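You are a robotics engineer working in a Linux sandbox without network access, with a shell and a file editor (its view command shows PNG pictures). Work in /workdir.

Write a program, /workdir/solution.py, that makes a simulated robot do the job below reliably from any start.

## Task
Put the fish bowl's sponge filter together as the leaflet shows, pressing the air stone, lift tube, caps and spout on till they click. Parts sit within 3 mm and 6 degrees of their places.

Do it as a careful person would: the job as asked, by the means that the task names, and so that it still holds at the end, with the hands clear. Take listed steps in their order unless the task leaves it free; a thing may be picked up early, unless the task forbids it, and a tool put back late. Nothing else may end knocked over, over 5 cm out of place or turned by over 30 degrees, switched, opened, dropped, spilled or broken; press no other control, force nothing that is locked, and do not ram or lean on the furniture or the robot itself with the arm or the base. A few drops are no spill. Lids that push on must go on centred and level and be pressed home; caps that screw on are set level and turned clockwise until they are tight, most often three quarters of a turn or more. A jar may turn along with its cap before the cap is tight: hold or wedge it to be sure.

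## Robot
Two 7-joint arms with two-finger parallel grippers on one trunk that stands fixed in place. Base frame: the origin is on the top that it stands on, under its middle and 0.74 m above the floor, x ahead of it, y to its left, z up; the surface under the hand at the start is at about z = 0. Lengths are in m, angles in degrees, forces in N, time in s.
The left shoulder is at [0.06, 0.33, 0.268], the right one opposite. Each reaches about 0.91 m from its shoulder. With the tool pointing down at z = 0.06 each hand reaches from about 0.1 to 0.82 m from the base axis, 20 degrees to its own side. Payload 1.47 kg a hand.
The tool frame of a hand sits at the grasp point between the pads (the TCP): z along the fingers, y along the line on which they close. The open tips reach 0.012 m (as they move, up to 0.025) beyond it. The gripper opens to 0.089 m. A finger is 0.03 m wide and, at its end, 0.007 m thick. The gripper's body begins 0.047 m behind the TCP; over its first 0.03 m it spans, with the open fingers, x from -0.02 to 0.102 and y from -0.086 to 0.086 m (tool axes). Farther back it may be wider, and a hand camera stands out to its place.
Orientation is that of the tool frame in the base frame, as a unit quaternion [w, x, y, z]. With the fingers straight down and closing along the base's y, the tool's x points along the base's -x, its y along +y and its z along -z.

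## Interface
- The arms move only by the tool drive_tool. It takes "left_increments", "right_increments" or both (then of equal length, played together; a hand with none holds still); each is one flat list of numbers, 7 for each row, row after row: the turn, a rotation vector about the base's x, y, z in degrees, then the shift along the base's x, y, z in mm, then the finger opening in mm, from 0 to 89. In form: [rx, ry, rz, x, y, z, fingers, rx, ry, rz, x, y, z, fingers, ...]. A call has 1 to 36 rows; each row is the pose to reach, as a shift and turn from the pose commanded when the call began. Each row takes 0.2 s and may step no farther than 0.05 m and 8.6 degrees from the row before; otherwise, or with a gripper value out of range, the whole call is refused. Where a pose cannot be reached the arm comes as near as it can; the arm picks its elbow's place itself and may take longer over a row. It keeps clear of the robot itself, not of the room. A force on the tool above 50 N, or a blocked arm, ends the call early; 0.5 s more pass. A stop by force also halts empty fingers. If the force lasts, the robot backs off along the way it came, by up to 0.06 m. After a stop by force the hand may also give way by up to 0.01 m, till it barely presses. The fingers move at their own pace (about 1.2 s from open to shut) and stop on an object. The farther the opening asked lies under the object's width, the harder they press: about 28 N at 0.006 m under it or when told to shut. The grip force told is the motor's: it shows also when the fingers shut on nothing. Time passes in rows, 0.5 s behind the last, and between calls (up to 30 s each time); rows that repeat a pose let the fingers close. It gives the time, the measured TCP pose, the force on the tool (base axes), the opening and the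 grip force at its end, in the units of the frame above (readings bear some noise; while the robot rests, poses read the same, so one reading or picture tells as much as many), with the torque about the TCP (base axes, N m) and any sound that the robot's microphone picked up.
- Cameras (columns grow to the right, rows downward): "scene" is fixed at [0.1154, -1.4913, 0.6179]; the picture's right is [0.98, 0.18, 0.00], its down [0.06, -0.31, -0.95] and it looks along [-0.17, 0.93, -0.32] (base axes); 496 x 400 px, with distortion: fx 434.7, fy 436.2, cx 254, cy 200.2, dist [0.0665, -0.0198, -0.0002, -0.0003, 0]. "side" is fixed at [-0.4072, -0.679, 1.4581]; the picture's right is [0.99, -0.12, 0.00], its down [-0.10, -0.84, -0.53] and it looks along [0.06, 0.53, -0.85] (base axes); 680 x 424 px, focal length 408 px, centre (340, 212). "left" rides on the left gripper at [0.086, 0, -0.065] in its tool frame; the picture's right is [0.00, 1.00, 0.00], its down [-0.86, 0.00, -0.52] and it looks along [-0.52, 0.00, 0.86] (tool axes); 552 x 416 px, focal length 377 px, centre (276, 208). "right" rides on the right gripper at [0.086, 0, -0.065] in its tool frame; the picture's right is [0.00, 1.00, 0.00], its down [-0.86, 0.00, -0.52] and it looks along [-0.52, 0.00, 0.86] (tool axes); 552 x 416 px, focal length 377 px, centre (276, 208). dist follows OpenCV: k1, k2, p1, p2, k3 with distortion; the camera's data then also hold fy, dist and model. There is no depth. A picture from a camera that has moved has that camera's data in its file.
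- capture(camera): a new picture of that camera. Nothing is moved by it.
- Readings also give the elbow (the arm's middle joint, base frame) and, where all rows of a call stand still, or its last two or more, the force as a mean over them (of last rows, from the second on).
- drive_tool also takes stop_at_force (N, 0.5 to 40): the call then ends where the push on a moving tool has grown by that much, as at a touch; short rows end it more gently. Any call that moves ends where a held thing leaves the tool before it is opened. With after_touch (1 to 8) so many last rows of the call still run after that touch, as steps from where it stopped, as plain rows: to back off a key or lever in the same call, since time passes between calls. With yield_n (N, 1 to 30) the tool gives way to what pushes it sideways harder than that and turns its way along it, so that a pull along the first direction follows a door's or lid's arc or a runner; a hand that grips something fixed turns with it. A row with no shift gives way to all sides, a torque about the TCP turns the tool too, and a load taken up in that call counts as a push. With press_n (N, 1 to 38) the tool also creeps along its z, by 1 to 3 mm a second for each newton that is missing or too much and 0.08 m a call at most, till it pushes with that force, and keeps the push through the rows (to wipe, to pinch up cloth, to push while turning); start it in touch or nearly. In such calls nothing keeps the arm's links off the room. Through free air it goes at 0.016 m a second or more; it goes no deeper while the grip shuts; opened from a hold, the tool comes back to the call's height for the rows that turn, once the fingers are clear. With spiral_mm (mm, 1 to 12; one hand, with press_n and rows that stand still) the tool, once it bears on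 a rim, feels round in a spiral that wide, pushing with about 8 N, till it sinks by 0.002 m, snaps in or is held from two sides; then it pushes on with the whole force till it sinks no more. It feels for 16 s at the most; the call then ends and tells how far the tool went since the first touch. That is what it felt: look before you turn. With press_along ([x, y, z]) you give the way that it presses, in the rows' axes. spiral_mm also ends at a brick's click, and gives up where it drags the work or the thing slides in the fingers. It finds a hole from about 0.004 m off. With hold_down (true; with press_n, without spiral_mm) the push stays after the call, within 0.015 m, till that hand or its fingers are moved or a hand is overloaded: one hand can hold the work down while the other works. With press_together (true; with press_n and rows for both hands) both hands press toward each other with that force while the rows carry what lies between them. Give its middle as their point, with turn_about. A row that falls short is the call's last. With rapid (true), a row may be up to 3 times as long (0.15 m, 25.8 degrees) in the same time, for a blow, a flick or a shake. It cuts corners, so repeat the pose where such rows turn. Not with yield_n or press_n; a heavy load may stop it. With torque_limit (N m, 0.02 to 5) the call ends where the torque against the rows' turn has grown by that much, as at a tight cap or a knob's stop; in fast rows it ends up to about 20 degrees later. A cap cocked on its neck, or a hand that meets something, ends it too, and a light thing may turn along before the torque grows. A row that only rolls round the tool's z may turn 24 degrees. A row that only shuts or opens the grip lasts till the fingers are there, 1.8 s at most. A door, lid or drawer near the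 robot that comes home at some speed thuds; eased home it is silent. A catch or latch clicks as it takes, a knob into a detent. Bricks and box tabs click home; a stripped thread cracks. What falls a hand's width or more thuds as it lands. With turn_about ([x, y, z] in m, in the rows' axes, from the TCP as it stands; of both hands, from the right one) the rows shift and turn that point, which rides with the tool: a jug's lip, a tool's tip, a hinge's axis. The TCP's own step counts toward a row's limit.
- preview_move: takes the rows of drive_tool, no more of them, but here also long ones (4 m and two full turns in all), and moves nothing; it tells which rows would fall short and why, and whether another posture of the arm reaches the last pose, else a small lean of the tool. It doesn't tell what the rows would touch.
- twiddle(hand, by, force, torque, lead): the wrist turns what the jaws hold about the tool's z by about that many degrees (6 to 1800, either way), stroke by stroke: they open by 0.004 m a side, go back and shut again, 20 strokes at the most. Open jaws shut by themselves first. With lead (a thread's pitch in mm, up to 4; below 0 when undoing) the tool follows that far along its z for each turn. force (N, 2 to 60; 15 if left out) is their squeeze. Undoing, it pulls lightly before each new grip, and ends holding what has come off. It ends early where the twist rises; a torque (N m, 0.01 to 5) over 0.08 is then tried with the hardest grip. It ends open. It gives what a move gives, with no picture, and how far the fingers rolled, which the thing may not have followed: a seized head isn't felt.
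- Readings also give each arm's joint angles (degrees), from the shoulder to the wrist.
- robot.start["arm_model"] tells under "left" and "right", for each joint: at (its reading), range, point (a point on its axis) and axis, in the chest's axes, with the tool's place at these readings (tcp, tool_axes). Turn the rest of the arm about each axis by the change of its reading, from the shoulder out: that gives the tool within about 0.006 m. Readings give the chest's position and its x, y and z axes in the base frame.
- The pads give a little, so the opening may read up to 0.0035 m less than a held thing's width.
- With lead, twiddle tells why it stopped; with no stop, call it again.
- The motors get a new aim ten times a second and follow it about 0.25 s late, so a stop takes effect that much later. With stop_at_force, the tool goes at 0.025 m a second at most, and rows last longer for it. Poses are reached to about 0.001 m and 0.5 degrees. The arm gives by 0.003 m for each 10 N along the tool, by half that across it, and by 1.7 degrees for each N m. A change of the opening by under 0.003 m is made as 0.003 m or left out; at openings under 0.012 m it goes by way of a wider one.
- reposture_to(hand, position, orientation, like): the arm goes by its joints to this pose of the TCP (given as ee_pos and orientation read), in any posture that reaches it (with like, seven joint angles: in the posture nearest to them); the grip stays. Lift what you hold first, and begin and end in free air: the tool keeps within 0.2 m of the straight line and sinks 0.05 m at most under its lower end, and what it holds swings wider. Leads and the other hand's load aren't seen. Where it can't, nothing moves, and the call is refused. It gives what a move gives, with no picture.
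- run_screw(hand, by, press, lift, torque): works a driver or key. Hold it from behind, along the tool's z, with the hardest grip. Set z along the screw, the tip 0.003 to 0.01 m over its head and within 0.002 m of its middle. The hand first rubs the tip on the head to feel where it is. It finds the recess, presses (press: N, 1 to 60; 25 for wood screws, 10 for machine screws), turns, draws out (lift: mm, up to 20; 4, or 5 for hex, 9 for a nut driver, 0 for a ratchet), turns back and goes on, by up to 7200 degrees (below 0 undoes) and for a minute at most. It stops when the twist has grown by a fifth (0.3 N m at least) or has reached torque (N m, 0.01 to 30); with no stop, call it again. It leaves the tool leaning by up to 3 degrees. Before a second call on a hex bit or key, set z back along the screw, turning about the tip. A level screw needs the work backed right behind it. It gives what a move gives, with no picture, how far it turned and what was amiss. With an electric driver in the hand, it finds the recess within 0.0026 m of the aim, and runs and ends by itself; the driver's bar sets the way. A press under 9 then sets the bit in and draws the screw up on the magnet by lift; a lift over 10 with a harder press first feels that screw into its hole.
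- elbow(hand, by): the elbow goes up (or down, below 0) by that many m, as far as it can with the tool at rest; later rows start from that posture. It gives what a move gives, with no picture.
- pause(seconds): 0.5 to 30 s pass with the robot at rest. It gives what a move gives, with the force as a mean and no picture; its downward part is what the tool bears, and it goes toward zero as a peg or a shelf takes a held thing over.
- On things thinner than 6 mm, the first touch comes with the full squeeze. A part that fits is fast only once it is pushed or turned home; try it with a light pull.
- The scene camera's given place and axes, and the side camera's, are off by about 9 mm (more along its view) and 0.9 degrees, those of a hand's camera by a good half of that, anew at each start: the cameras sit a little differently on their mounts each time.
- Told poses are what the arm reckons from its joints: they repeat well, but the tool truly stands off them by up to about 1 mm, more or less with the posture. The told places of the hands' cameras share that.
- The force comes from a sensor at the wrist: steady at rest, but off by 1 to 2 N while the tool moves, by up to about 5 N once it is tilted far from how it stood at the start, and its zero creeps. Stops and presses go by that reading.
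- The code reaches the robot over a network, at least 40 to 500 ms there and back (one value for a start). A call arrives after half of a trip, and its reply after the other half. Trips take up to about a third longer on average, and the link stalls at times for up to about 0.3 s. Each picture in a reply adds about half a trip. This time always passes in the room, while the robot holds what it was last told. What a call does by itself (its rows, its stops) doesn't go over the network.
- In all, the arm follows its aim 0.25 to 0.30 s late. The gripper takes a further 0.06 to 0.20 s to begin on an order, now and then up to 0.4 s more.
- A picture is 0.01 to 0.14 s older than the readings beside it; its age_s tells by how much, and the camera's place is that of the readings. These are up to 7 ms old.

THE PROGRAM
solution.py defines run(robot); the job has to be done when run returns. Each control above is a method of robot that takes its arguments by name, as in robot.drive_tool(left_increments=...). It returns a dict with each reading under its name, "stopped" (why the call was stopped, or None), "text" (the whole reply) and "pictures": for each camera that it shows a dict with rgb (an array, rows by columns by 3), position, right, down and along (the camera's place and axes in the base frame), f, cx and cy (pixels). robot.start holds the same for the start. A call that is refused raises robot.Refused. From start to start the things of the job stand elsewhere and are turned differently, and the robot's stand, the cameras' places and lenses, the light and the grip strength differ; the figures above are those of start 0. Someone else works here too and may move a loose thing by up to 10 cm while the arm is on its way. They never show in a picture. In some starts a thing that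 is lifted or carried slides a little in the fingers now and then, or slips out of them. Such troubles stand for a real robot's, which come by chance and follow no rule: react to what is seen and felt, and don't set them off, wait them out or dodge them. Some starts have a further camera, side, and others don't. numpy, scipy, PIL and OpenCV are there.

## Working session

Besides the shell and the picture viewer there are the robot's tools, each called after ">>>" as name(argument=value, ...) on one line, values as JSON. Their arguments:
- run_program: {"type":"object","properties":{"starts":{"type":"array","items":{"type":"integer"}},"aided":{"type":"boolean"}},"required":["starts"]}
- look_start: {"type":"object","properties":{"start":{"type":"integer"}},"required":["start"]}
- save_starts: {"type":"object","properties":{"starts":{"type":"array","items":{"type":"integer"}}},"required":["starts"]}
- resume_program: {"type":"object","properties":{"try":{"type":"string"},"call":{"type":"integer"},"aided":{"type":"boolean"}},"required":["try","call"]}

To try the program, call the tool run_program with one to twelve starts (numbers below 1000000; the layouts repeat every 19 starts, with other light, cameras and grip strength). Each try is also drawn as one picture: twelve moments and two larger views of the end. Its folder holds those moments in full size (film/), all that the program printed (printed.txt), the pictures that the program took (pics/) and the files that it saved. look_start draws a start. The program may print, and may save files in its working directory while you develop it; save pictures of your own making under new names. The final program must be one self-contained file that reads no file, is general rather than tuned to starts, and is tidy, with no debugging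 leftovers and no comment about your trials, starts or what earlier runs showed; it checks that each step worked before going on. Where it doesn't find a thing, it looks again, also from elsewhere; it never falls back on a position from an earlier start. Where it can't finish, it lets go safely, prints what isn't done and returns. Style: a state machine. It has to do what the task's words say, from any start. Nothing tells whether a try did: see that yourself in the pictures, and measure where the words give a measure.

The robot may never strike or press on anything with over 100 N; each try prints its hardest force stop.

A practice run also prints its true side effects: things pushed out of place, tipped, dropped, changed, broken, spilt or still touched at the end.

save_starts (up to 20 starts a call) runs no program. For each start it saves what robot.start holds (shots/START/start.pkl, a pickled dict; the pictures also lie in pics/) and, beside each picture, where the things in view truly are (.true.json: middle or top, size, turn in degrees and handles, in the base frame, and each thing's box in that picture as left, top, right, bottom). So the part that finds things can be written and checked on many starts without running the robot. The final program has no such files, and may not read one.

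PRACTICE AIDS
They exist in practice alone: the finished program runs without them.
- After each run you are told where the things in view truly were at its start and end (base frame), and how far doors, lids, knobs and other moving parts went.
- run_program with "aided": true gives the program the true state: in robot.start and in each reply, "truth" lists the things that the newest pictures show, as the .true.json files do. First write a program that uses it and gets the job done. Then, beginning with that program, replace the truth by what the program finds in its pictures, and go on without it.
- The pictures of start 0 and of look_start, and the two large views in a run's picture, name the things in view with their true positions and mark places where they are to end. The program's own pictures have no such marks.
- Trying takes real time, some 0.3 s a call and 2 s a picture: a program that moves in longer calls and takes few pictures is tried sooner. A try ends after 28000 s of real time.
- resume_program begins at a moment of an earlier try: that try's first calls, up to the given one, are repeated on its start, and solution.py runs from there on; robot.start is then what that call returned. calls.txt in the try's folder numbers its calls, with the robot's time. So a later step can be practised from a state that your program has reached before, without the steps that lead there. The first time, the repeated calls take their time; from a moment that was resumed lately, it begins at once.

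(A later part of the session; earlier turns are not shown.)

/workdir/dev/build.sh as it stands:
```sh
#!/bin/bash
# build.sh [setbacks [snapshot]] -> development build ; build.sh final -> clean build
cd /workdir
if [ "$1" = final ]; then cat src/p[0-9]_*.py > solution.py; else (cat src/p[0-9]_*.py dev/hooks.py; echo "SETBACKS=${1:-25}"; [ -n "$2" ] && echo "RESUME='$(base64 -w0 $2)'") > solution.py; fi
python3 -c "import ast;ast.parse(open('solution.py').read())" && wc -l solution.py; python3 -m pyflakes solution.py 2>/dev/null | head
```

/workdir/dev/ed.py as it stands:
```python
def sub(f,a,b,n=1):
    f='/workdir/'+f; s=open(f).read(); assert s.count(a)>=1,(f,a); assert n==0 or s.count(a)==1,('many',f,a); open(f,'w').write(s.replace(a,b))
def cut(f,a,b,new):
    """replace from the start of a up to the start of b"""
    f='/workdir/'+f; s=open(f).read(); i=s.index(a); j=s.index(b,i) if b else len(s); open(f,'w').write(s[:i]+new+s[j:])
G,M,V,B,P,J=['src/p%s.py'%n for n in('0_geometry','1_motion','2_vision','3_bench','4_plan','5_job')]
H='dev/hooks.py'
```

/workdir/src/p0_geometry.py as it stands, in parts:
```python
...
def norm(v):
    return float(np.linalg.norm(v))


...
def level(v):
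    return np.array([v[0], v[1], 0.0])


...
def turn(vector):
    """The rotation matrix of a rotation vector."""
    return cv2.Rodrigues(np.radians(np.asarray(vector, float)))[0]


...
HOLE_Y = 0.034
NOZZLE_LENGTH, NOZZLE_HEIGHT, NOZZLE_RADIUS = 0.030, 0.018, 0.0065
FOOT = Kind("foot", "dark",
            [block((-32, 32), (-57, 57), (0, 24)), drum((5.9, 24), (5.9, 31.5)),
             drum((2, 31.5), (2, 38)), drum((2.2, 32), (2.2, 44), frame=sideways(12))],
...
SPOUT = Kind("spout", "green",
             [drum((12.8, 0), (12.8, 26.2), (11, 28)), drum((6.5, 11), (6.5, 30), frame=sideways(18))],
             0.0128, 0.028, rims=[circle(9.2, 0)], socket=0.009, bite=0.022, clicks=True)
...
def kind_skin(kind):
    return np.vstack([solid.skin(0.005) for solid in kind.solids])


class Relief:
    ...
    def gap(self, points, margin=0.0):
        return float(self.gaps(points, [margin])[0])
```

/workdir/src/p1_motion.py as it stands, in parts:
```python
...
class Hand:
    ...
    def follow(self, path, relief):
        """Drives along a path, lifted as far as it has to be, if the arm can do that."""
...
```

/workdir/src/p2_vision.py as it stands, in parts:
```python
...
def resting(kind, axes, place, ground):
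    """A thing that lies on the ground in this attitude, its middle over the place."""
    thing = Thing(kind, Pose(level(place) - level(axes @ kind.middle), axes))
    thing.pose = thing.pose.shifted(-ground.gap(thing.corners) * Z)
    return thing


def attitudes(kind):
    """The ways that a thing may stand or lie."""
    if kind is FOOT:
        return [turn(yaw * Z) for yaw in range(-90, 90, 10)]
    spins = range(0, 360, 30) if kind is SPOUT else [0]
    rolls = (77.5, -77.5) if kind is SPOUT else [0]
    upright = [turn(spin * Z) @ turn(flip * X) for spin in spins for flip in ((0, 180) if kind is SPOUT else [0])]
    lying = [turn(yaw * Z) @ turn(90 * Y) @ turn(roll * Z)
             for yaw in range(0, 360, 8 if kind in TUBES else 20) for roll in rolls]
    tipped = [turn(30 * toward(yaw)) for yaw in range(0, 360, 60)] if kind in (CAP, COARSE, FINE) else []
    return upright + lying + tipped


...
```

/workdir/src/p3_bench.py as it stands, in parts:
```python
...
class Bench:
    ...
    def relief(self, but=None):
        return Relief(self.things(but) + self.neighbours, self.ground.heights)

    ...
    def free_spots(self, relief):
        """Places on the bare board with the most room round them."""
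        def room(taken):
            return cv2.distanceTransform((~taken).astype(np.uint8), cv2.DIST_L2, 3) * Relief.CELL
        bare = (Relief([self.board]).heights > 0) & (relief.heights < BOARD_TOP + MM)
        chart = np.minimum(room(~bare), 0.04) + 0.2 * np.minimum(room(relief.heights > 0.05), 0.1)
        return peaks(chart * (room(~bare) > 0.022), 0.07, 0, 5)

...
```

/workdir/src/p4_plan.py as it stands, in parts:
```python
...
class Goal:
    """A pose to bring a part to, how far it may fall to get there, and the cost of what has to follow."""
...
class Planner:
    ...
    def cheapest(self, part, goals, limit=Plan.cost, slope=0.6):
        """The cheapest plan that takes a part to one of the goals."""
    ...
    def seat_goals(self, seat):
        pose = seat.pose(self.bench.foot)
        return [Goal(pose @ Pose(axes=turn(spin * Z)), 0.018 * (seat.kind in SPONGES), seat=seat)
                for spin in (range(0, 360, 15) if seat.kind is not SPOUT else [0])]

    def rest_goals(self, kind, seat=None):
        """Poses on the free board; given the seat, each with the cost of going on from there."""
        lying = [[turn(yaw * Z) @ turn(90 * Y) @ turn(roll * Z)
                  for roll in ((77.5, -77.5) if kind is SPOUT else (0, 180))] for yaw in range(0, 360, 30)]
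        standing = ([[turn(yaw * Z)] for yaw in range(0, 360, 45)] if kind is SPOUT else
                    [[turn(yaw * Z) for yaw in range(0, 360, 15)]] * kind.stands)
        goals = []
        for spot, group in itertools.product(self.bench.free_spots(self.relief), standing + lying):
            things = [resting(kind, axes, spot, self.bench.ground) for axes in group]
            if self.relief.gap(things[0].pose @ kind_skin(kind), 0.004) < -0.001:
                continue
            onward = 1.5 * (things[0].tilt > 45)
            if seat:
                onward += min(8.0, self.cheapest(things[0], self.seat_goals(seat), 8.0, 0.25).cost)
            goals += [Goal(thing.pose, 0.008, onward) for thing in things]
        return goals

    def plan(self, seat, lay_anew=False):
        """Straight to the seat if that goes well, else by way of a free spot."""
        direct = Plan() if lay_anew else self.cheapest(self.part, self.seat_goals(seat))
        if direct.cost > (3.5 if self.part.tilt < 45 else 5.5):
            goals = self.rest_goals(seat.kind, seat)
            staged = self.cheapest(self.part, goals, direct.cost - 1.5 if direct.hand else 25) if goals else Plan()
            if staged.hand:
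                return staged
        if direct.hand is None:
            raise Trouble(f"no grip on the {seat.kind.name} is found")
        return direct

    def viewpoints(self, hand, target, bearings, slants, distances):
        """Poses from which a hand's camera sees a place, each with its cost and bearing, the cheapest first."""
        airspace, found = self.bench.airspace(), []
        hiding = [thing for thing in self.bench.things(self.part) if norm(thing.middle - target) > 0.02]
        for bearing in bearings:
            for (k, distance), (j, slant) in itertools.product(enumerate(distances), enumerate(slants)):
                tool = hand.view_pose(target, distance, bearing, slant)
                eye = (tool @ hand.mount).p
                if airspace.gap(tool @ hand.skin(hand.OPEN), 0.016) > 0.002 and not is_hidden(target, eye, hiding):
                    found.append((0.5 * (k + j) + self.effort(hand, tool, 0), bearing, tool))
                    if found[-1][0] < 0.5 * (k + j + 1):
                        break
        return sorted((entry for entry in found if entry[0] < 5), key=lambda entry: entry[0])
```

```bash
cd /workdir; cat dev/p1.py; cat /tmp/p1.txt | tail -n +88; ls shots/7 shots/7/pics; ls runs | tail -30 | tr '\n' ' '; ls data
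```

```text
# offline planner check
exec(open('/workdir/dev/v2.py').read().split("if __name__")[0])
st=pickle.load(open(sorted(glob.glob('/workdir/shots/*/start.pkl'))[0],'rb'))
for s in map(int,sys.argv[1:]) if sys.argv[1:] else STARTS:
    L,H,b=cached(s); rig=Rig(types.SimpleNamespace(start=st)); hands=[Hand(rig,'right'),Hand(rig,'left')]; b.sorted_out=True
    for g in b.loose:
        es=[e for e in L if e['tag'] not in('survey','foot') and NAMES[e['tag'].rsplit(' ',1)[0]] is g.kind and norm(level(e['v'].camera@[0,0,.19]-g.middle))<.05]
        es=[e for e in es if e['hand']==es[-1]['hand']]
        if es:
            vs=[e['v'] for e in es]; g.pose=locate(g.kind,g.middle,vs[:2],b.things(g),b.ground,NEAR_RADII,[g])[0].pose
            if g.kind is STONE and (hollowness(g,vs) or .2)<(hollowness(g.flipped(),vs) or .2): g.pose=g.flipped().pose
        if g.kind in SPONGES+(CAP,) and g.tilt>90: g.pose=g.flipped().pose
        b.settle(g)
    act=hands[0]; print('start',s)
    for seat in leaflet_steps():
        part=min([t for t in b.loose if t.kind is seat.kind],key=lambda t:norm(t.middle-seat.pose(b.foot).p))
        for k in range(3):
            t0=time.time()
            try: p=Planner(b,hands,act,part).plan(seat)
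            except Trouble as e: print('   FAIL',e,part.middle.round(3),round(part.tilt)); break
            g=p.grasp; tl=p.goal.pose@g.held.pose.inverse(); act=p.hand
            if len(sys.argv)==2 or p.cost>2 or act is hands[1]: print('  %-14s %s t%3.0f %s %s cost %.1f g%.1f w%.0f+%.0f lean %.0f/%.0f yaw %.0f/%.0f fall %.0f %.1fs'%(seat.kind.name,part.middle[:2].round(2),part.tilt,p.hand.name[0],'SEAT' if p.goal.seat else 'rest%s%d'%(p.goal.pose.p[:2].round(2),angle(p.goal.pose.axis,Z)),p.cost,g.cost,g.width/MM,(g.opening-g.width)/MM,lean(g.tool),lean(tl),lean_and_yaw(g.tool.R)[1],lean_and_yaw(tl.R)[1],p.fall/MM,time.time()-t0),flush=True)
            part.pose=p.goal.pose
            if p.goal.seat: break
        b.loose.remove(part); part.pose=seat.pose(b.foot); b.fitted.append(part)
  spout          [0.29 0.05] t 90 r rest[0.3  0.06]90 cost 11.0 g0.0 w43+14 lean 12/13 yaw -150/-150 fall 0 5.2s
start 15
  air stone      [0.35 0.14] t 90 r rest[0.21 0.13]90 cost 6.0 g0.0 w10+14 lean 0/0 yaw -99/-0 fall 0 2.1s
  air stone      [0.22 0.13] t 90 r SEAT cost 4.5 g1.2 w10+14 lean 50/40 yaw 0/-150 fall 0 0.2s
  strainer tube  [0.31 0.03] t  0 l SEAT cost 1.6 g0.0 w14+14 lean 0/0 yaw 0/90 fall 0 2.5s
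  coarse sponge  [ 0.14 -0.16] t 21 l SEAT cost 1.4 g0.0 w45+14 lean 9/30 yaw 177/-120 fall 0 0.8s
  coarse sponge  [0.16 0.15] t  0 l SEAT cost 1.5 g0.0 w45+14 lean 30/30 yaw 120/75 fall 0 1.6s
  fine sponge    [ 0.22 -0.19] t  0 l SEAT cost 0.1 g0.0 w45+14 lean 0/0 yaw 105/-105 fall 0 0.2s
  fine sponge    [ 0.35 -0.31] t  0 l SEAT cost 0.4 g0.0 w45+14 lean 10/10 yaw -15/90 fall 0 0.7s
  cap            [0.17 0.01] t  0 l SEAT cost 0.9 g0.3 w27+14 lean 10/10 yaw 75/-105 fall 0 0.7s
  cap            [0.2  0.07] t  0 l SEAT cost 1.1 g0.4 w27+14 lean 10/10 yaw 150/-105 fall 0 1.2s
   FAIL no grip on the spout is found [ 0.135 -0.035  0.018] 23
start 16
  air stone      [0.31 0.23] t 90 r rest[0.18 0.13]90 cost 8.9 g2.1 w10+14 lean 0/0 yaw 147/150 fall 0 2.3s
  air stone      [0.19 0.12] t 90 r SEAT cost 5.2 g1.9 w10+14 lean 50/40 yaw -30/-150 fall 0 0.2s
  coarse sponge  [0.2  0.25] t  0 r SEAT cost 2.4 g0.0 w45+14 lean 20/20 yaw 150/120 fall 0 1.3s
  cap            [0.29 0.34] t 33 r SEAT cost 3.6 g1.5 w27+14 lean 11/40 yaw -102/-75 fall 0 5.6s
start 17
  air stone      [ 0.34 -0.03] t 90 l SEAT cost 5.9 g1.3 w10+14 lean 50/40 yaw -138/-150 fall 0 2.4s
  lift tube      [0.42 0.02] t  0 l SEAT cost 0.0 g0.0 w18+14 lean 0/0 yaw 15/180 fall 0 0.1s
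  strainer tube  [0.35 0.23] t  0 l SEAT cost 1.6 g0.0 w14+14 lean 10/10 yaw -180/-105 fall 0 1.5s
  strainer tube  [0.42 0.23] t  0 l SEAT cost 0.4 g0.0 w14+14 lean 0/0 yaw 30/90 fall 0 0.8s
  coarse sponge  [0.29 0.16] t  0 l SEAT cost 1.4 g0.4 w45+14 lean 20/20 yaw 75/-105 fall 0 1.1s
  coarse sponge  [0.23 0.28] t 12 r SEAT cost 2.3 g0.0 w45+14 lean 8/20 yaw 177/105 fall 0 1.1s
shots/7:
pics
start.pkl

shots/7/pics:
000_left.json
000_left.png
000_left.true.json
000_right.json
000_right.png
000_right.true.json
000_scene.json
000_scene.png
000_scene.true.json
000_side.json
000_side.png
000_side.true.json
009_start1 010_start1 011_start0 012_start0 012_start7 013_start7 014_start15 014_start7 015_start15 015_start4 015_start6 015_start7 016_start4 017_start1 017_start10 017_start12 017_start13 017_start14 017_start16 017_start17 017_start2 017_start3 017_start5 017_start8 017_start9 018_start1 019_start1 020_start1 020_start2 020_start3 0.pkl
1.pkl
10.pkl
12.pkl
13.pkl
14.pkl
15.pkl
16.pkl
17.pkl
2.pkl
3.pkl
4.pkl
5.pkl
6.pkl
7.pkl
8.pkl
9.pkl
benches.pk
```

```bash
cd /workdir; cat > /tmp/e1.py <<'E'
exec(open('/workdir/dev/ed.py').read())
sub(P,"if norm(thing.middle - target) > 0.02]","if norm(level(thing.middle - target)) > 0.02]")
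cut(P,'''    def rest_goals(self''','''    def plan(self, seat''','''    def goals_on(self, spot, kind, groups, following):
        """Goals on a spot, from groups of attitudes that look alike, with the cost of the best that can follow."""
        goals = []
        for group in groups:
            things = [resting(kind, axes, spot, self.bench.ground) for axes in group]
            if self.relief.gap(things[0].pose @ kind_skin(kind), 0.004) > -0.001:
                onward = self.cheapest(things[0], following, 12.0, 0.25).cost if following else 0.0
                goals += [Goal(thing.pose, 0.008, onward + 1.5 * (thing.tilt > 45)) for thing in things]
        return goals

    def rest_goals(self, kind, seat=None):
        """Poses on the free board; given the seat, each with the cost of going on from there."""
        yaws = [turn(yaw * Z) for yaw in range(0, 360, 15)]
        rolls = [[SPOUT_ROLL], [-SPOUT_ROLL]] if kind is SPOUT else [[0, 180]]
        lying = [[yaw @ turn(90 * Y) @ turn(roll * Z) for roll in group] for yaw in yaws[::2] for group in rolls]
        standing = [[yaw] for yaw in yaws[::2]] if kind is SPOUT else [yaws] * kind.stands
        final, goals = self.seat_goals(seat) if seat else [], []
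        for spot in self.bench.free_spots(self.relief):
            upright = self.goals_on(spot, kind, standing, final)
            goals += upright + self.goals_on(spot, kind, lying, final and (upright or final))
        return goals

''')
sub(G,"NOZZLE_LENGTH, NOZZLE_HEIGHT, NOZZLE_RADIUS = 0.030, 0.018, 0.0065\n","NOZZLE_LENGTH, NOZZLE_HEIGHT, NOZZLE_RADIUS = 0.030, 0.018, 0.0065\nSPOUT_ROLL = 77.5\n")
sub(V,"rolls = (77.5, -77.5) if","rolls = (SPOUT_ROLL, -SPOUT_ROLL) if")
E
python3 /tmp/e1.py; dev/build.sh 8; (python3 dev/p1.py 0 4 7 > /tmp/p1a.txt 2>&1 &);  python3 dev/mock.py 3 drop:cap foot | tail -20; tail -1 /tmp/mock3/log.txt; cat /tmp/p1a.txt
```

```text
2212 solution.py
air stone fitted
lift tube fitted
strainer tube fitted
strainer tube fitted
align: the filter is not where it was
coarse sponge fitted
coarse sponge fitted
fine sponge fitted
fine sponge fitted
plan: no grip on the cap is found
plan: no grip on the cap is found
plan: no grip on the cap is found
plan: no grip on the cap is found
plan: no grip on the cap is found
plan: no grip on the cap is found
plan: no grip on the cap is found
plan: no grip on the cap is found
not done: cap, cap, spout
seated 8 snapped 2
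END t 488 calls 442 pics 109 setbacks 9 cpu 115
start 0
  air stone      [ 0.26 -0.1 ] t 90 r SEAT cost 5.3 g1.2 w10+14 lean 50/40 yaw 80/-30 fall 0 0.3s
  cap            [ 0.25 -0.15] t  0 l SEAT cost 1.3 g0.1 w27+14 lean 0/0 yaw 0/-105 fall 0 0.9s
  spout          [ 0.17 -0.08] t 90 l rest[ 0.3  -0.15]90 cost 12.8 g0.0 w43+14 lean 10/13 yaw 155/-90 fall 0 8.1s
  spout          [ 0.3  -0.16] t 90 r rest[ 0.3  -0.16]0 cost 7.5 g1.5 w43+14 lean 51/40 yaw -96/120 fall 1 8.0s
start 4
  air stone      [ 0.16 -0.07] t 90 l rest[ 0.28 -0.14]90 cost 8.0 g0.0 w10+14 lean 0/0 yaw -175/120 fall 0 2.5s
  air stone      [ 0.28 -0.15] t 90 r SEAT cost 6.3 g1.3 w10+14 lean 55/35 yaw -60/-15 fall 0 2.1s
  fine sponge    [ 0.22 -0.15] t  0 l SEAT cost 1.3 g0.0 w45+14 lean 0/0 yaw 0/-105 fall 0 1.2s
  cap            [0.15 0.11] t 35 r SEAT cost 3.7 g1.6 w27+14 lean 10/40 yaw -169/105 fall 0 6.8s
  spout          [ 0.13 -0.04] t 90 r rest[ 0.24 -0.1 ]90 cost 13.0 g0.7 w43+14 lean 27/28 yaw -167/-27 fall 1 8.3s
  spout          [ 0.25 -0.11] t 90 r rest[ 0.25 -0.11]0 cost 7.0 g1.7 w43+14 lean 56/35 yaw -37/-60 fall 0 8.1s
start 7
   FAIL no grip on the air stone is found [0.483 0.283 0.006] 90
  cap            [0.47 0.35] t  0 l SEAT cost 1.8 g0.1 w27+14 lean 0/0 yaw 105/-105 fall 0 1.8s
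  spout          [ 0.22 -0.1 ] t 90 l rest[ 0.28 -0.09]90 cost 10.3 g0.2 w43+14 lean 19/19 yaw 177/-2 fall 0 8.7s
  spout          [ 0.29 -0.09] t 90 l rest[ 0.29 -0.09]0 cost 6.1 g1.4 w43+14 lean 51/40 yaw 6/90 fall 0 8.5s
  spout          [ 0.29 -0.09] t  0 l SEAT cost 0.9 g0.0 w26+14 lean 0/0 yaw 180/0 fall 0 0.1s
```

```bash
cd /workdir; grep -n "PLAN" /tmp/mock3/log.txt | tail -1; ls /tmp/mock3/states | tail -3
```

```text
441:PLAN  [t 481 call 440 pic 109 right] cap
0431_inspect.pk
0431_sort_out.pk
0440_give_up.pk
```

>>> run_program(starts=[0,2,4,5,9,10,12,13], aided=true)

```text
start 0: the program ran to its end; ended at 1055 s after 519 calls; force stops 0; side effects: none; picture: runs/021_start0/film.png
truly, at the start (base frame, m): strainer tube middle [0.365, 0.13, 0.055], turned -90.0 degrees; coarse filter sponge middle [0.265, 0.26, 0.025], turned -8.0 degrees; fine filter sponge middle [0.435, -0.252, 0.016], turned -29.0 degrees; strainer tube middle [0.305, 0.13, 0.055], turned -90.0 degrees; coarse filter sponge middle [0.19, 0.21, 0.022], turned -113.0 degrees; fine filter sponge middle [0.182, 0.002, 0.02], turned 103.0 degrees; lift tube middle [0.365, -0.08, 0.058], turned -90.0 degrees; filter spout middle [0.169, -0.091, 0.011], turned -115.0 degrees; strainer cap middle [0.328, 0.297, 0.016], turned 123.0 degrees; strainer cap middle [0.248, -0.149, 0.016], turned -167.0 degrees; filter leaflet middle [0.549, 0.078, 0.133], turned -88.0 degrees; filter foot middle [0.336, 0.025, 0.028], turned -90.0 degrees; candle cup middle [0.39, 0.345, 0.026], turned -90.0 degrees; beige work board middle [0.31, 0.025, 0.014], turned -90.0 degrees; candle cup middle [0.31, 0.345, 0.026], turned -90.0 degrees; drip dish middle [0.4, 0.42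, 0.016], turned -90.0 degrees
truly, at the end (base frame, m): strainer tube middle [0.329, -0.008, 0.061], turned -14.0 degrees; coarse filter sponge middle [0.329, -0.008, 0.051], turned -31.0 degrees; fine filter sponge middle [0.328, -0.008, 0.082], turned -45.0 degrees; strainer tube middle [0.328, 0.06, 0.061], turned 45.0 degrees; coarse filter sponge middle [0.328, 0.06, 0.051], turned -27.0 degrees; fine filter sponge middle [0.328, 0.06, 0.082], turned 166.0 degrees; lift tube middle [0.329, 0.026, 0.082], turned 91.0 degrees; filter spout middle [0.32, 0.028, 0.137], turned -104.0 degrees; strainer cap middle [0.329, -0.008, 0.105], turned 121.0 degrees; strainer cap middle [0.328, 0.06, 0.105], turned 88.0 degrees; crystal ball middle [0.31, 0.83, 0.028], turned -90.0 degrees; pink candle middle [0.22, 0.588, 0.059], turned -90.0 degrees; green candle middle [0.22, 0.543, 0.059], turned -90.0 degrees; crystal ball middle [0.39, 0.83, 0.028], turned -90.0 degrees; dark green work board middle [0.31, 0.625, 0.005], turned -90.0 degrees; candle block middle [0.22, 0.543, 0.022], turned -90.0 degrees
air stone fitted
lift tube fitted
strainer tube fitted
strainer tube fitted
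coarse sponge fitted
coarse sponge fitted
fine sponge fitted
fine sponge fitted
cap fitted
cap fitted
spout fitted
the filter is put together

start 2: the program ran to its end; ended at 1103 s after 1028 calls; force stops 0; side effects: none; picture: runs/021_start2/film.png
truly, at the start (base frame, m): strainer tube middle [0.315, 0.18, 0.055], turned -90.0 degrees; coarse filter sponge middle [0.17, 0.263, 0.025], turned 6.0 degrees; fine filter sponge middle [0.268, -0.197, 0.021], turned -113.0 degrees; strainer tube middle [0.255, 0.18, 0.055], turned -90.0 degrees; coarse filter sponge middle [0.13, 0.157, 0.02], turned 81.0 degrees; fine filter sponge middle [0.261, -0.043, 0.025], turned -23.0 degrees; air stone middle [0.189, -0.143, 0.014], turned 56.0 degrees; lift tube middle [0.315, -0.03, 0.058], turned -90.0 degrees; filter spout middle [0.188, 0.069, 0.023], turned 68.0 degrees; strainer cap middle [0.131, -0.027, 0.007], turned 120.0 degrees; strainer cap middle [0.362, 0.246, 0.016], turned -106.0 degrees; filter leaflet middle [0.495, 0.071, 0.133], turned -90.0 degrees; candle cup middle [0.34, 0.395, 0.026], turned -90.0 degrees; second window handle middle [0.679, 0.356, 0.537], turned to 0.0 degrees (shut 0.0, open 90.0); filter foot middle [0.286, 0.075, 0.028], turned -90.0 degrees; candle cup middle [0.26, 0.395, 0.026], turned -90.0 degrees
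truly, at the end (base frame, m): strainer tube middle [0.281, 0.041, 0.061], turned -170.0 degrees; coarse filter sponge middle [0.17, 0.263, 0.025], turned 6.0 degrees; fine filter sponge middle [0.267, -0.197, 0.021], turned -111.0 degrees; strainer tube middle [0.281, 0.109, 0.061], turned 164.0 degrees; coarse filter sponge middle [0.282, 0.109, 0.051], turned 179.0 degrees; fine filter sponge middle [0.261, -0.043, 0.025], turned -23.0 degrees; lift tube middle [0.281, 0.075, 0.082], turned 45.0 degrees; filter spout middle [0.188, 0.069, 0.023], turned 68.0 degrees; strainer cap middle [0.131, -0.027, 0.007], turned 120.0 degrees; strainer cap middle [0.362, 0.246, 0.016], turned -106.0 degrees; pink candle middle [0.17, 0.638, 0.059], turned -90.0 degrees; crystal ball middle [0.18, 0.88, 0.028], turned -90.0 degrees; crystal ball middle [0.26, 0.88, 0.028], turned -90.0 degrees; green candle middle [0.17, 0.593, 0.059], turned -90.0 degrees; candle holder base middle [0.3, 0.675, 0.105], turned -90.0 degrees; dark green work board middle [0.26, 0.675, 0.005], turned -90.0 degrees
truly, parts that move: second window handle turns from 0 (shut) to 90 (open) degrees: 0 at the start, 0 to 0 on the way, 0 at the end
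air stone fitted
lift tube fitted
strainer tube fitted
thread: the strainer tube does not go on
strainer tube fitted
coarse sponge fitted
inspect: no camera gets a view of that place
inspect: no camera gets a view of that place
inspect: no camera gets a view of that place
inspect: no camera gets a view of that place
inspect: no camera gets a view of that place
inspect: no camera gets a view of that place
inspect: no camera gets a view of that place
inspect: no camera gets a view of that place
not done: coarse sponge, fine sponge, fine sponge, cap, cap, spout

start 4: the program ran to its end; ended at 1204 s after 655 calls; force stops 0; side effects: none; picture: runs/021_start4/film.png
truly, at the start (base frame, m): strainer tube middle [0.315, 0.18, 0.055], turned -90.0 degrees; coarse filter sponge middle [0.333, 0.301, 0.025], turned -151.0 degrees; fine filter sponge middle [0.326, -0.104, 0.025], turned -109.0 degrees; strainer tube middle [0.255, 0.18, 0.055], turned -90.0 degrees; coarse filter sponge middle [0.218, 0.282, 0.025], turned 111.0 degrees; fine filter sponge middle [0.22, -0.152, 0.025], turned -38.0 degrees; air stone middle [0.162, -0.072, 0.014], turned -11.0 degrees; lift tube middle [0.315, -0.03, 0.058], turned -90.0 degrees; filter spout middle [0.128, -0.045, 0.011], turned -79.0 degrees; strainer cap middle [0.171, 0.166, 0.016], turned -112.0 degrees; strainer cap middle [0.145, 0.113, 0.013], turned -171.0 degrees; candle cup middle [0.34, 0.395, 0.026], turned -90.0 degrees; drip dish middle [0.35, 0.47, 0.016], turned -90.0 degrees; candle cup middle [0.26, 0.395, 0.026], turned -90.0 degrees; drip dish middle [0.265, 0.47, 0.016], turned -90.0 degrees; filter leaflet middle [0.5, 0.131, 0.133], turned -88.0 degrees
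truly, at the end (base frame, m): strainer tube middle [0.279, 0.043, 0.061], turned -169.0 degrees; coarse filter sponge middle [0.279, 0.043, 0.051], turned -168.0 degrees; fine filter sponge middle [0.281, 0.11, 0.082], turned 18.0 degrees; strainer tube middle [0.28, 0.11, 0.061], turned 170.0 degrees; coarse filter sponge middle [0.28, 0.111, 0.051], turned -125.0 degrees; fine filter sponge middle [0.279, 0.043, 0.082], turned -151.0 degrees; lift tube middle [0.28, 0.076, 0.082], turned 91.0 degrees; filter spout middle [0.271, 0.078, 0.137], turned -101.0 degrees; strainer cap middle [0.28, 0.11, 0.105], turned 121.0 degrees; strainer cap middle [0.279, 0.043, 0.105], turned 105.0 degrees; pink candle middle [0.17, 0.638, 0.059], turned -90.0 degrees; crystal ball middle [0.18, 0.88, 0.028], turned -90.0 degrees; crystal ball middle [0.26, 0.88, 0.028], turned -90.0 degrees; green candle middle [0.17, 0.593, 0.059], turned -90.0 degrees; candle holder base middle [0.3, 0.675, 0.105], turned -90.0 degrees; dark green work board middle [0.26, 0.675, 0.005], turned -90.0 degrees
pick: the grip on the air stone is 2 mm wide
air stone fitted
lift tube fitted
strainer tube fitted
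strainer tube fitted
coarse sponge fitted
coarse sponge fitted
press: the fine sponge does not go on
fine sponge fitted
fine sponge fitted
cap fitted
cap fitted
spout fitted
the filter is put together

start 5: the program ran to its end; ended at 947 s after 600 calls; force stops 0; side effects: none; picture: runs/021_start5/film.png
truly, at the start (base frame, m): strainer tube middle [0.365, 0.13, 0.055], turned -90.0 degrees; coarse filter sponge middle [0.369, 0.198, 0.025], turned 91.0 degrees; fine filter sponge middle [0.418, -0.254, 0.02], turned 49.0 degrees; strainer tube middle [0.305, 0.13, 0.055], turned -90.0 degrees; coarse filter sponge middle [0.246, 0.283, 0.025], turned -9.0 degrees; fine filter sponge middle [0.182, -0.092, 0.02], turned -132.0 degrees; air stone middle [0.301, -0.209, 0.014], turned -139.0 degrees; lift tube middle [0.365, -0.08, 0.058], turned -90.0 degrees; filter spout middle [0.242, -0.01, 0.023], turned 127.0 degrees; strainer cap middle [0.218, 0.142, 0.016], turned -179.0 degrees; strainer cap middle [0.4, 0.297, 0.012], turned 63.0 degrees; candle cup middle [0.39, 0.345, 0.026], turned -90.0 degrees; drip dish middle [0.4, 0.42, 0.016], turned -90.0 degrees; candle cup middle [0.31, 0.345, 0.026], turned -90.0 degrees; drip dish middle [0.315, 0.42, 0.016], turned -90.0 degrees; filter leaflet middle [0.552, 0.01, 0.133], turned -91.0 degrees
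truly, at the end (base frame, m): strainer tube middle [0.332, -0.014, 0.061], turned -15.0 degrees; coarse filter sponge middle [0.333, 0.054, 0.051], turned 112.0 degrees; fine filter sponge middle [0.332, -0.014, 0.082], turned -121.0 degrees; strainer tube middle [0.333, 0.053, 0.061], turned 46.0 degrees; coarse filter sponge middle [0.333, -0.014, 0.051], turned 21.0 degrees; fine filter sponge middle [0.333, 0.054, 0.082], turned -46.0 degrees; lift tube middle [0.333, 0.02, 0.082], turned 91.0 degrees; filter spout middle [0.324, 0.02, 0.137], turned -90.0 degrees; strainer cap middle [0.333, 0.053, 0.105], turned 75.0 degrees; strainer cap middle [0.332, -0.014, 0.105], turned 88.0 degrees; crystal ball middle [0.23, 0.83, 0.028], turned -90.0 degrees; crystal ball middle [0.31, 0.83, 0.028], turned -90.0 degrees; pink candle middle [0.22, 0.588, 0.059], turned -90.0 degrees; green candle middle [0.22, 0.543, 0.059], turned -90.0 degrees; crystal ball middle [0.39, 0.83, 0.028], turned -90.0 degrees; dark green work board middle [0.31, 0.625, 0.005], turned -90.0 degrees
air stone fitted
lift tube fitted
strainer tube fitted
strainer tube fitted
pick: the hand was stopped as it rose
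press: the coarse sponge does not go on
check: the coarse sponge is not in its place
coarse sponge fitted
coarse sponge fitted
fine sponge fitted
fine sponge fitted
cap fitted
cap fitted
spout fitted
the filter is put together

start 9: the program ran to its end; ended at 1189 s after 762 calls; force stops 0; side effects: none; picture: runs/021_start9/film.png
truly, at the start (base frame, m): strainer tube middle [0.365, 0.18, 0.055], turned -90.0 degrees; coarse filter sponge middle [0.257, 0.301, 0.025], turned 149.0 degrees; fine filter sponge middle [0.409, -0.254, 0.016], turned 178.0 degrees; strainer tube middle [0.305, 0.18, 0.055], turned -90.0 degrees; coarse filter sponge middle [0.219, 0.091, 0.025], turned -124.0 degrees; fine filter sponge middle [0.297, -0.201, 0.021], turned 157.0 degrees; air stone middle [0.241, 0.241, 0.014], turned 126.0 degrees; lift tube middle [0.365, -0.03, 0.058], turned -90.0 degrees; filter spout middle [0.18, -0.02, 0.014], turned -17.0 degrees; strainer cap middle [0.246, 0.03, 0.016], turned -7.0 degrees; strainer cap middle [0.182, -0.1, 0.007], turned 18.0 degrees; candle cup middle [0.39, 0.395, 0.026], turned -90.0 degrees; filter leaflet middle [0.544, 0.063, 0.133], turned -93.0 degrees; candle cup middle [0.31, 0.395, 0.026], turned -90.0 degrees; drip dish middle [0.4, 0.47, 0.016], turned -90.0 degrees; candle cup middle [0.23, 0.395, 0.026], turned -90.0 degrees
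truly, at the end (base frame, m): strainer tube middle [0.333, 0.036, 0.061], turned 8.0 degrees; coarse filter sponge middle [0.333, 0.036, 0.051], turned 135.0 degrees; fine filter sponge middle [0.333, 0.036, 0.082], turned 75.0 degrees; strainer tube middle [0.332, 0.104, 0.061], turned -167.0 degrees; coarse filter sponge middle [0.333, 0.103, 0.051], turned -175.0 degrees; fine filter sponge middle [0.333, 0.103, 0.082], turned -49.0 degrees; lift tube middle [0.332, 0.07, 0.082], turned 90.0 degrees; filter spout middle [0.324, 0.07, 0.137], turned -90.0 degrees; strainer cap middle [0.332, 0.104, 0.105], turned 59.0 degrees; strainer cap middle [0.333, 0.036, 0.105], turned 77.0 degrees; pink candle middle [0.22, 0.638, 0.059], turned -90.0 degrees; crystal ball middle [0.23, 0.88, 0.028], turned -90.0 degrees; green candle middle [0.22, 0.593, 0.059], turned -90.0 degrees; crystal ball middle [0.31, 0.88, 0.028], turned -90.0 degrees; cream candle middle [0.22, 0.548, 0.059], turned -90.0 degrees; candle block middle [0.22, 0.593, 0.022], turned -90.0 degrees
air stone fitted
lift tube fitted
strainer tube fitted
strainer tube fitted
coarse sponge fitted
press: the coarse sponge does not go on
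check: the coarse sponge is not in its place
coarse sponge fitted
press: the fine sponge does not go on
fine sponge fitted
fine sponge fitted
cap fitted
cap fitted
spout fitted
the filter is put together

start 10: the program ran to its end; ended at 1122 s after 585 calls; force stops 0; side effects: none; picture: runs/021_start10/film.png
truly, at the start (base frame, m): strainer tube middle [0.365, 0.13, 0.055], turned -90.0 degrees; coarse filter sponge middle [0.188, -0.007, 0.021], turned 26.0 degrees; fine filter sponge middle [0.347, -0.249, 0.021], turned -127.0 degrees; strainer tube middle [0.305, 0.13, 0.055], turned -90.0 degrees; coarse filter sponge middle [0.213, 0.225, 0.025], turned -123.0 degrees; fine filter sponge middle [0.189, -0.195, 0.022], turned -45.0 degrees; air stone middle [0.403, 0.245, 0.014], turned 2.0 degrees; lift tube middle [0.365, -0.08, 0.058], turned -90.0 degrees; filter spout middle [0.303, -0.141, 0.023], turned -13.0 degrees; strainer cap middle [0.336, 0.276, 0.016], turned -4.0 degrees; strainer cap middle [0.228, -0.086, 0.016], turned 162.0 degrees; filter leaflet middle [0.547, 0.018, 0.133], turned -87.0 degrees; filter foot middle [0.336, 0.025, 0.028], turned -90.0 degrees; beige work board middle [0.31, 0.025, 0.014], turned -90.0 degrees; candle cup middle [0.39, 0.345, 0.026], turned -90.0 degrees; candle cup middle [0.31, 0.345, 0.026], turned -90.0 degrees
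truly, at the end (base frame, m): strainer tube middle [0.33, -0.008, 0.061], turned -101.0 degrees; coarse filter sponge middle [0.331, 0.061, 0.051], turned 112.0 degrees; fine filter sponge middle [0.33, -0.008, 0.082], turned 58.0 degrees; strainer tube middle [0.33, 0.06, 0.061], turned -172.0 degrees; coarse filter sponge middle [0.33, -0.008, 0.051], turned 133.0 degrees; fine filter sponge middle [0.33, 0.06, 0.082], turned 15.0 degrees; lift tube middle [0.33, 0.026, 0.082], turned 90.0 degrees; filter spout middle [0.322, 0.026, 0.137], turned -90.0 degrees; strainer cap middle [0.33, -0.008, 0.105], turned 1.0 degrees; strainer cap middle [0.33, 0.06, 0.105], turned 58.0 degrees; crystal ball middle [0.23, 0.83, 0.028], turned -90.0 degrees; crystal ball middle [0.31, 0.83, 0.028], turned -90.0 degrees; pink candle middle [0.22, 0.588, 0.059], turned -90.0 degrees; green candle middle [0.22, 0.543, 0.059], turned -90.0 degrees; crystal ball middle [0.39, 0.83, 0.028], turned -90.0 degrees; dark green work board middle [0.31, 0.625, 0.005], turned -90.0 degrees
air stone fitted
lift tube fitted
strainer tube fitted
strainer tube fitted
coarse sponge fitted
coarse sponge fitted
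fine sponge fitted
fine sponge fitted
cap fitted
cap fitted
spout fitted
the filter is put together

start 12: the program ran to its end; ended at 1348 s after 698 calls; force stops 0; side effects: none; picture: runs/021_start12/film.png
truly, at the start (base frame, m): strainer tube middle [0.415, 0.08, 0.055], turned -90.0 degrees; coarse filter sponge middle [0.278, 0.129, 0.025], turned -93.0 degrees; fine filter sponge middle [0.511, -0.288, 0.016], turned 47.0 degrees; strainer tube middle [0.355, 0.08, 0.055], turned -90.0 degrees; coarse filter sponge middle [0.308, 0.197, 0.025], turned -109.0 degrees; fine filter sponge middle [0.293, -0.217, 0.025], turned -151.0 degrees; air stone middle [0.256, -0.002, 0.014], turned 21.0 degrees; lift tube middle [0.415, -0.13, 0.058], turned -90.0 degrees; filter spout middle [0.229, -0.106, 0.014], turned -40.0 degrees; strainer cap middle [0.423, 0.241, 0.013], turned 104.0 degrees; strainer cap middle [0.243, 0.2, 0.012], turned -120.0 degrees; filter leaflet middle [0.59, -0.011, 0.133], turned -88.0 degrees; filter foot middle [0.386, -0.025, 0.028], turned -90.0 degrees; beige work board middle [0.36, -0.025, 0.014], turned -90.0 degrees; candle cup middle [0.36, 0.295, 0.026], turned -90.0 degrees; candle cup middle [0.44, 0.295, 0.026], turned -90.0 degrees
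truly, at the end (base frame, m): strainer tube middle [0.378, -0.059, 0.061], turned -11.0 degrees; coarse filter sponge middle [0.381, 0.01, 0.051], turned 46.0 degrees; fine filter sponge middle [0.378, -0.058, 0.082], turned -121.0 degrees; strainer tube middle [0.38, 0.009, 0.061], turned 173.0 degrees; coarse filter sponge middle [0.378, -0.058, 0.051], turned 179.0 degrees; fine filter sponge middle [0.381, 0.01, 0.082], turned 30.0 degrees; lift tube middle [0.379, -0.025, 0.082], turned 13.0 degrees; filter spout middle [0.114, -0.257, 0.011], turned 170.0 degrees; strainer cap middle [0.378, -0.059, 0.105], turned 44.0 degrees; crystal ball middle [0.28, 0.78, 0.028], turned -90.0 degrees; crystal ball middle [0.36, 0.78, 0.028], turned -90.0 degrees; pink candle middle [0.27, 0.538, 0.059], turned -90.0 degrees; green candle middle [0.27, 0.493, 0.059], turned -90.0 degrees; crystal ball middle [0.44, 0.78, 0.028], turned -90.0 degrees
air stone fitted
lift tube fitted
strainer tube fitted
strainer tube fitted
align: the right arm was stopped on its way
recover: the coarse sponge is no longer between the fingers
coarse sponge fitted
coarse sponge fitted
pick: the hand was stopped as it rose
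recover: the fine sponge is no longer between the fingers
fine sponge fitted
fine sponge fitted
cap fitted
cap fitted
align: the left arm was stopped on its way
recover: the spout is no longer between the fingers
set_down: the left arm was stopped on its way
recover: the spout is no longer between the fingers
plan: no grip on the spout is found
not done: spout

start 13: the program ran to its end; ended at 848 s after 449 calls; force stops 0; side effects: none; picture: runs/021_start13/film.png
truly, at the start (base frame, m): strainer tube middle [0.365, 0.23, 0.055], turned -90.0 degrees; coarse filter sponge middle [0.343, 0.366, 0.025], turned 167.0 degrees; fine filter sponge middle [0.372, -0.191, 0.016], turned 17.0 degrees; strainer tube middle [0.305, 0.23, 0.055], turned -90.0 degrees; coarse filter sponge middle [0.27, 0.304, 0.025], turned -22.0 degrees; fine filter sponge middle [0.279, -0.143, 0.022], turned 105.0 degrees; air stone middle [0.187, -0.12, 0.005], turned 178.0 degrees; lift tube middle [0.365, 0.02, 0.058], turned -90.0 degrees; filter spout middle [0.226, 0.04, 0.023], turned 10.0 degrees; strainer cap middle [0.243, 0.11, 0.016], turned 163.0 degrees; strainer cap middle [0.215, 0.212, 0.016], turned -46.0 degrees; filter leaflet middle [0.536, 0.106, 0.133], turned -89.0 degrees; candle cup middle [0.31, 0.445, 0.026], turned -90.0 degrees; candle cup middle [0.39, 0.445, 0.026], turned -90.0 degrees; candle cup middle [0.23, 0.445, 0.026], turned -90.0 degrees; filter foot middle [0.336, 0.125, 0.028], turned -90.0 degrees
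truly, at the end (base frame, m): strainer tube middle [0.328, 0.093, 0.061], turned -165.0 degrees; coarse filter sponge middle [0.333, 0.092, 0.115], turned -160.0 degrees; fine filter sponge middle [0.372, -0.191, 0.016], turned 17.0 degrees; strainer tube middle [0.327, 0.161, 0.061], turned 172.0 degrees; coarse filter sponge middle [0.327, 0.161, 0.051], turned 63.0 degrees; fine filter sponge middle [0.278, -0.143, 0.023], turned 106.0 degrees; lift tube middle [0.328, 0.127, 0.082], turned -32.0 degrees; filter spout middle [0.227, 0.04, 0.023], turned 10.0 degrees; strainer cap middle [0.243, 0.11, 0.016], turned 163.0 degrees; strainer cap middle [0.215, 0.212, 0.016], turned -47.0 degrees; pink candle middle [0.22, 0.688, 0.059], turned -90.0 degrees; green candle middle [0.22, 0.643, 0.059], turned -90.0 degrees; cream candle middle [0.22, 0.598, 0.059], turned -90.0 degrees; crystal ball middle [0.23, 0.93, 0.028], turned -90.0 degrees; candle block middle [0.22, 0.643, 0.022], turned -90.0 degrees; dark green work board middle [0.31, 0.725, 0.005], turned -90.0 degrees
air stone fitted
lift tube fitted
strainer tube fitted
strainer tube fitted
coarse sponge fitted
check: the coarse sponge is not in its place
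inspect: the coarse sponge is not where it was seen
inspect: the coarse sponge is not where it was seen
inspect: the coarse sponge is not where it was seen
not done: coarse sponge, fine sponge, fine sponge, cap, cap, spout
```

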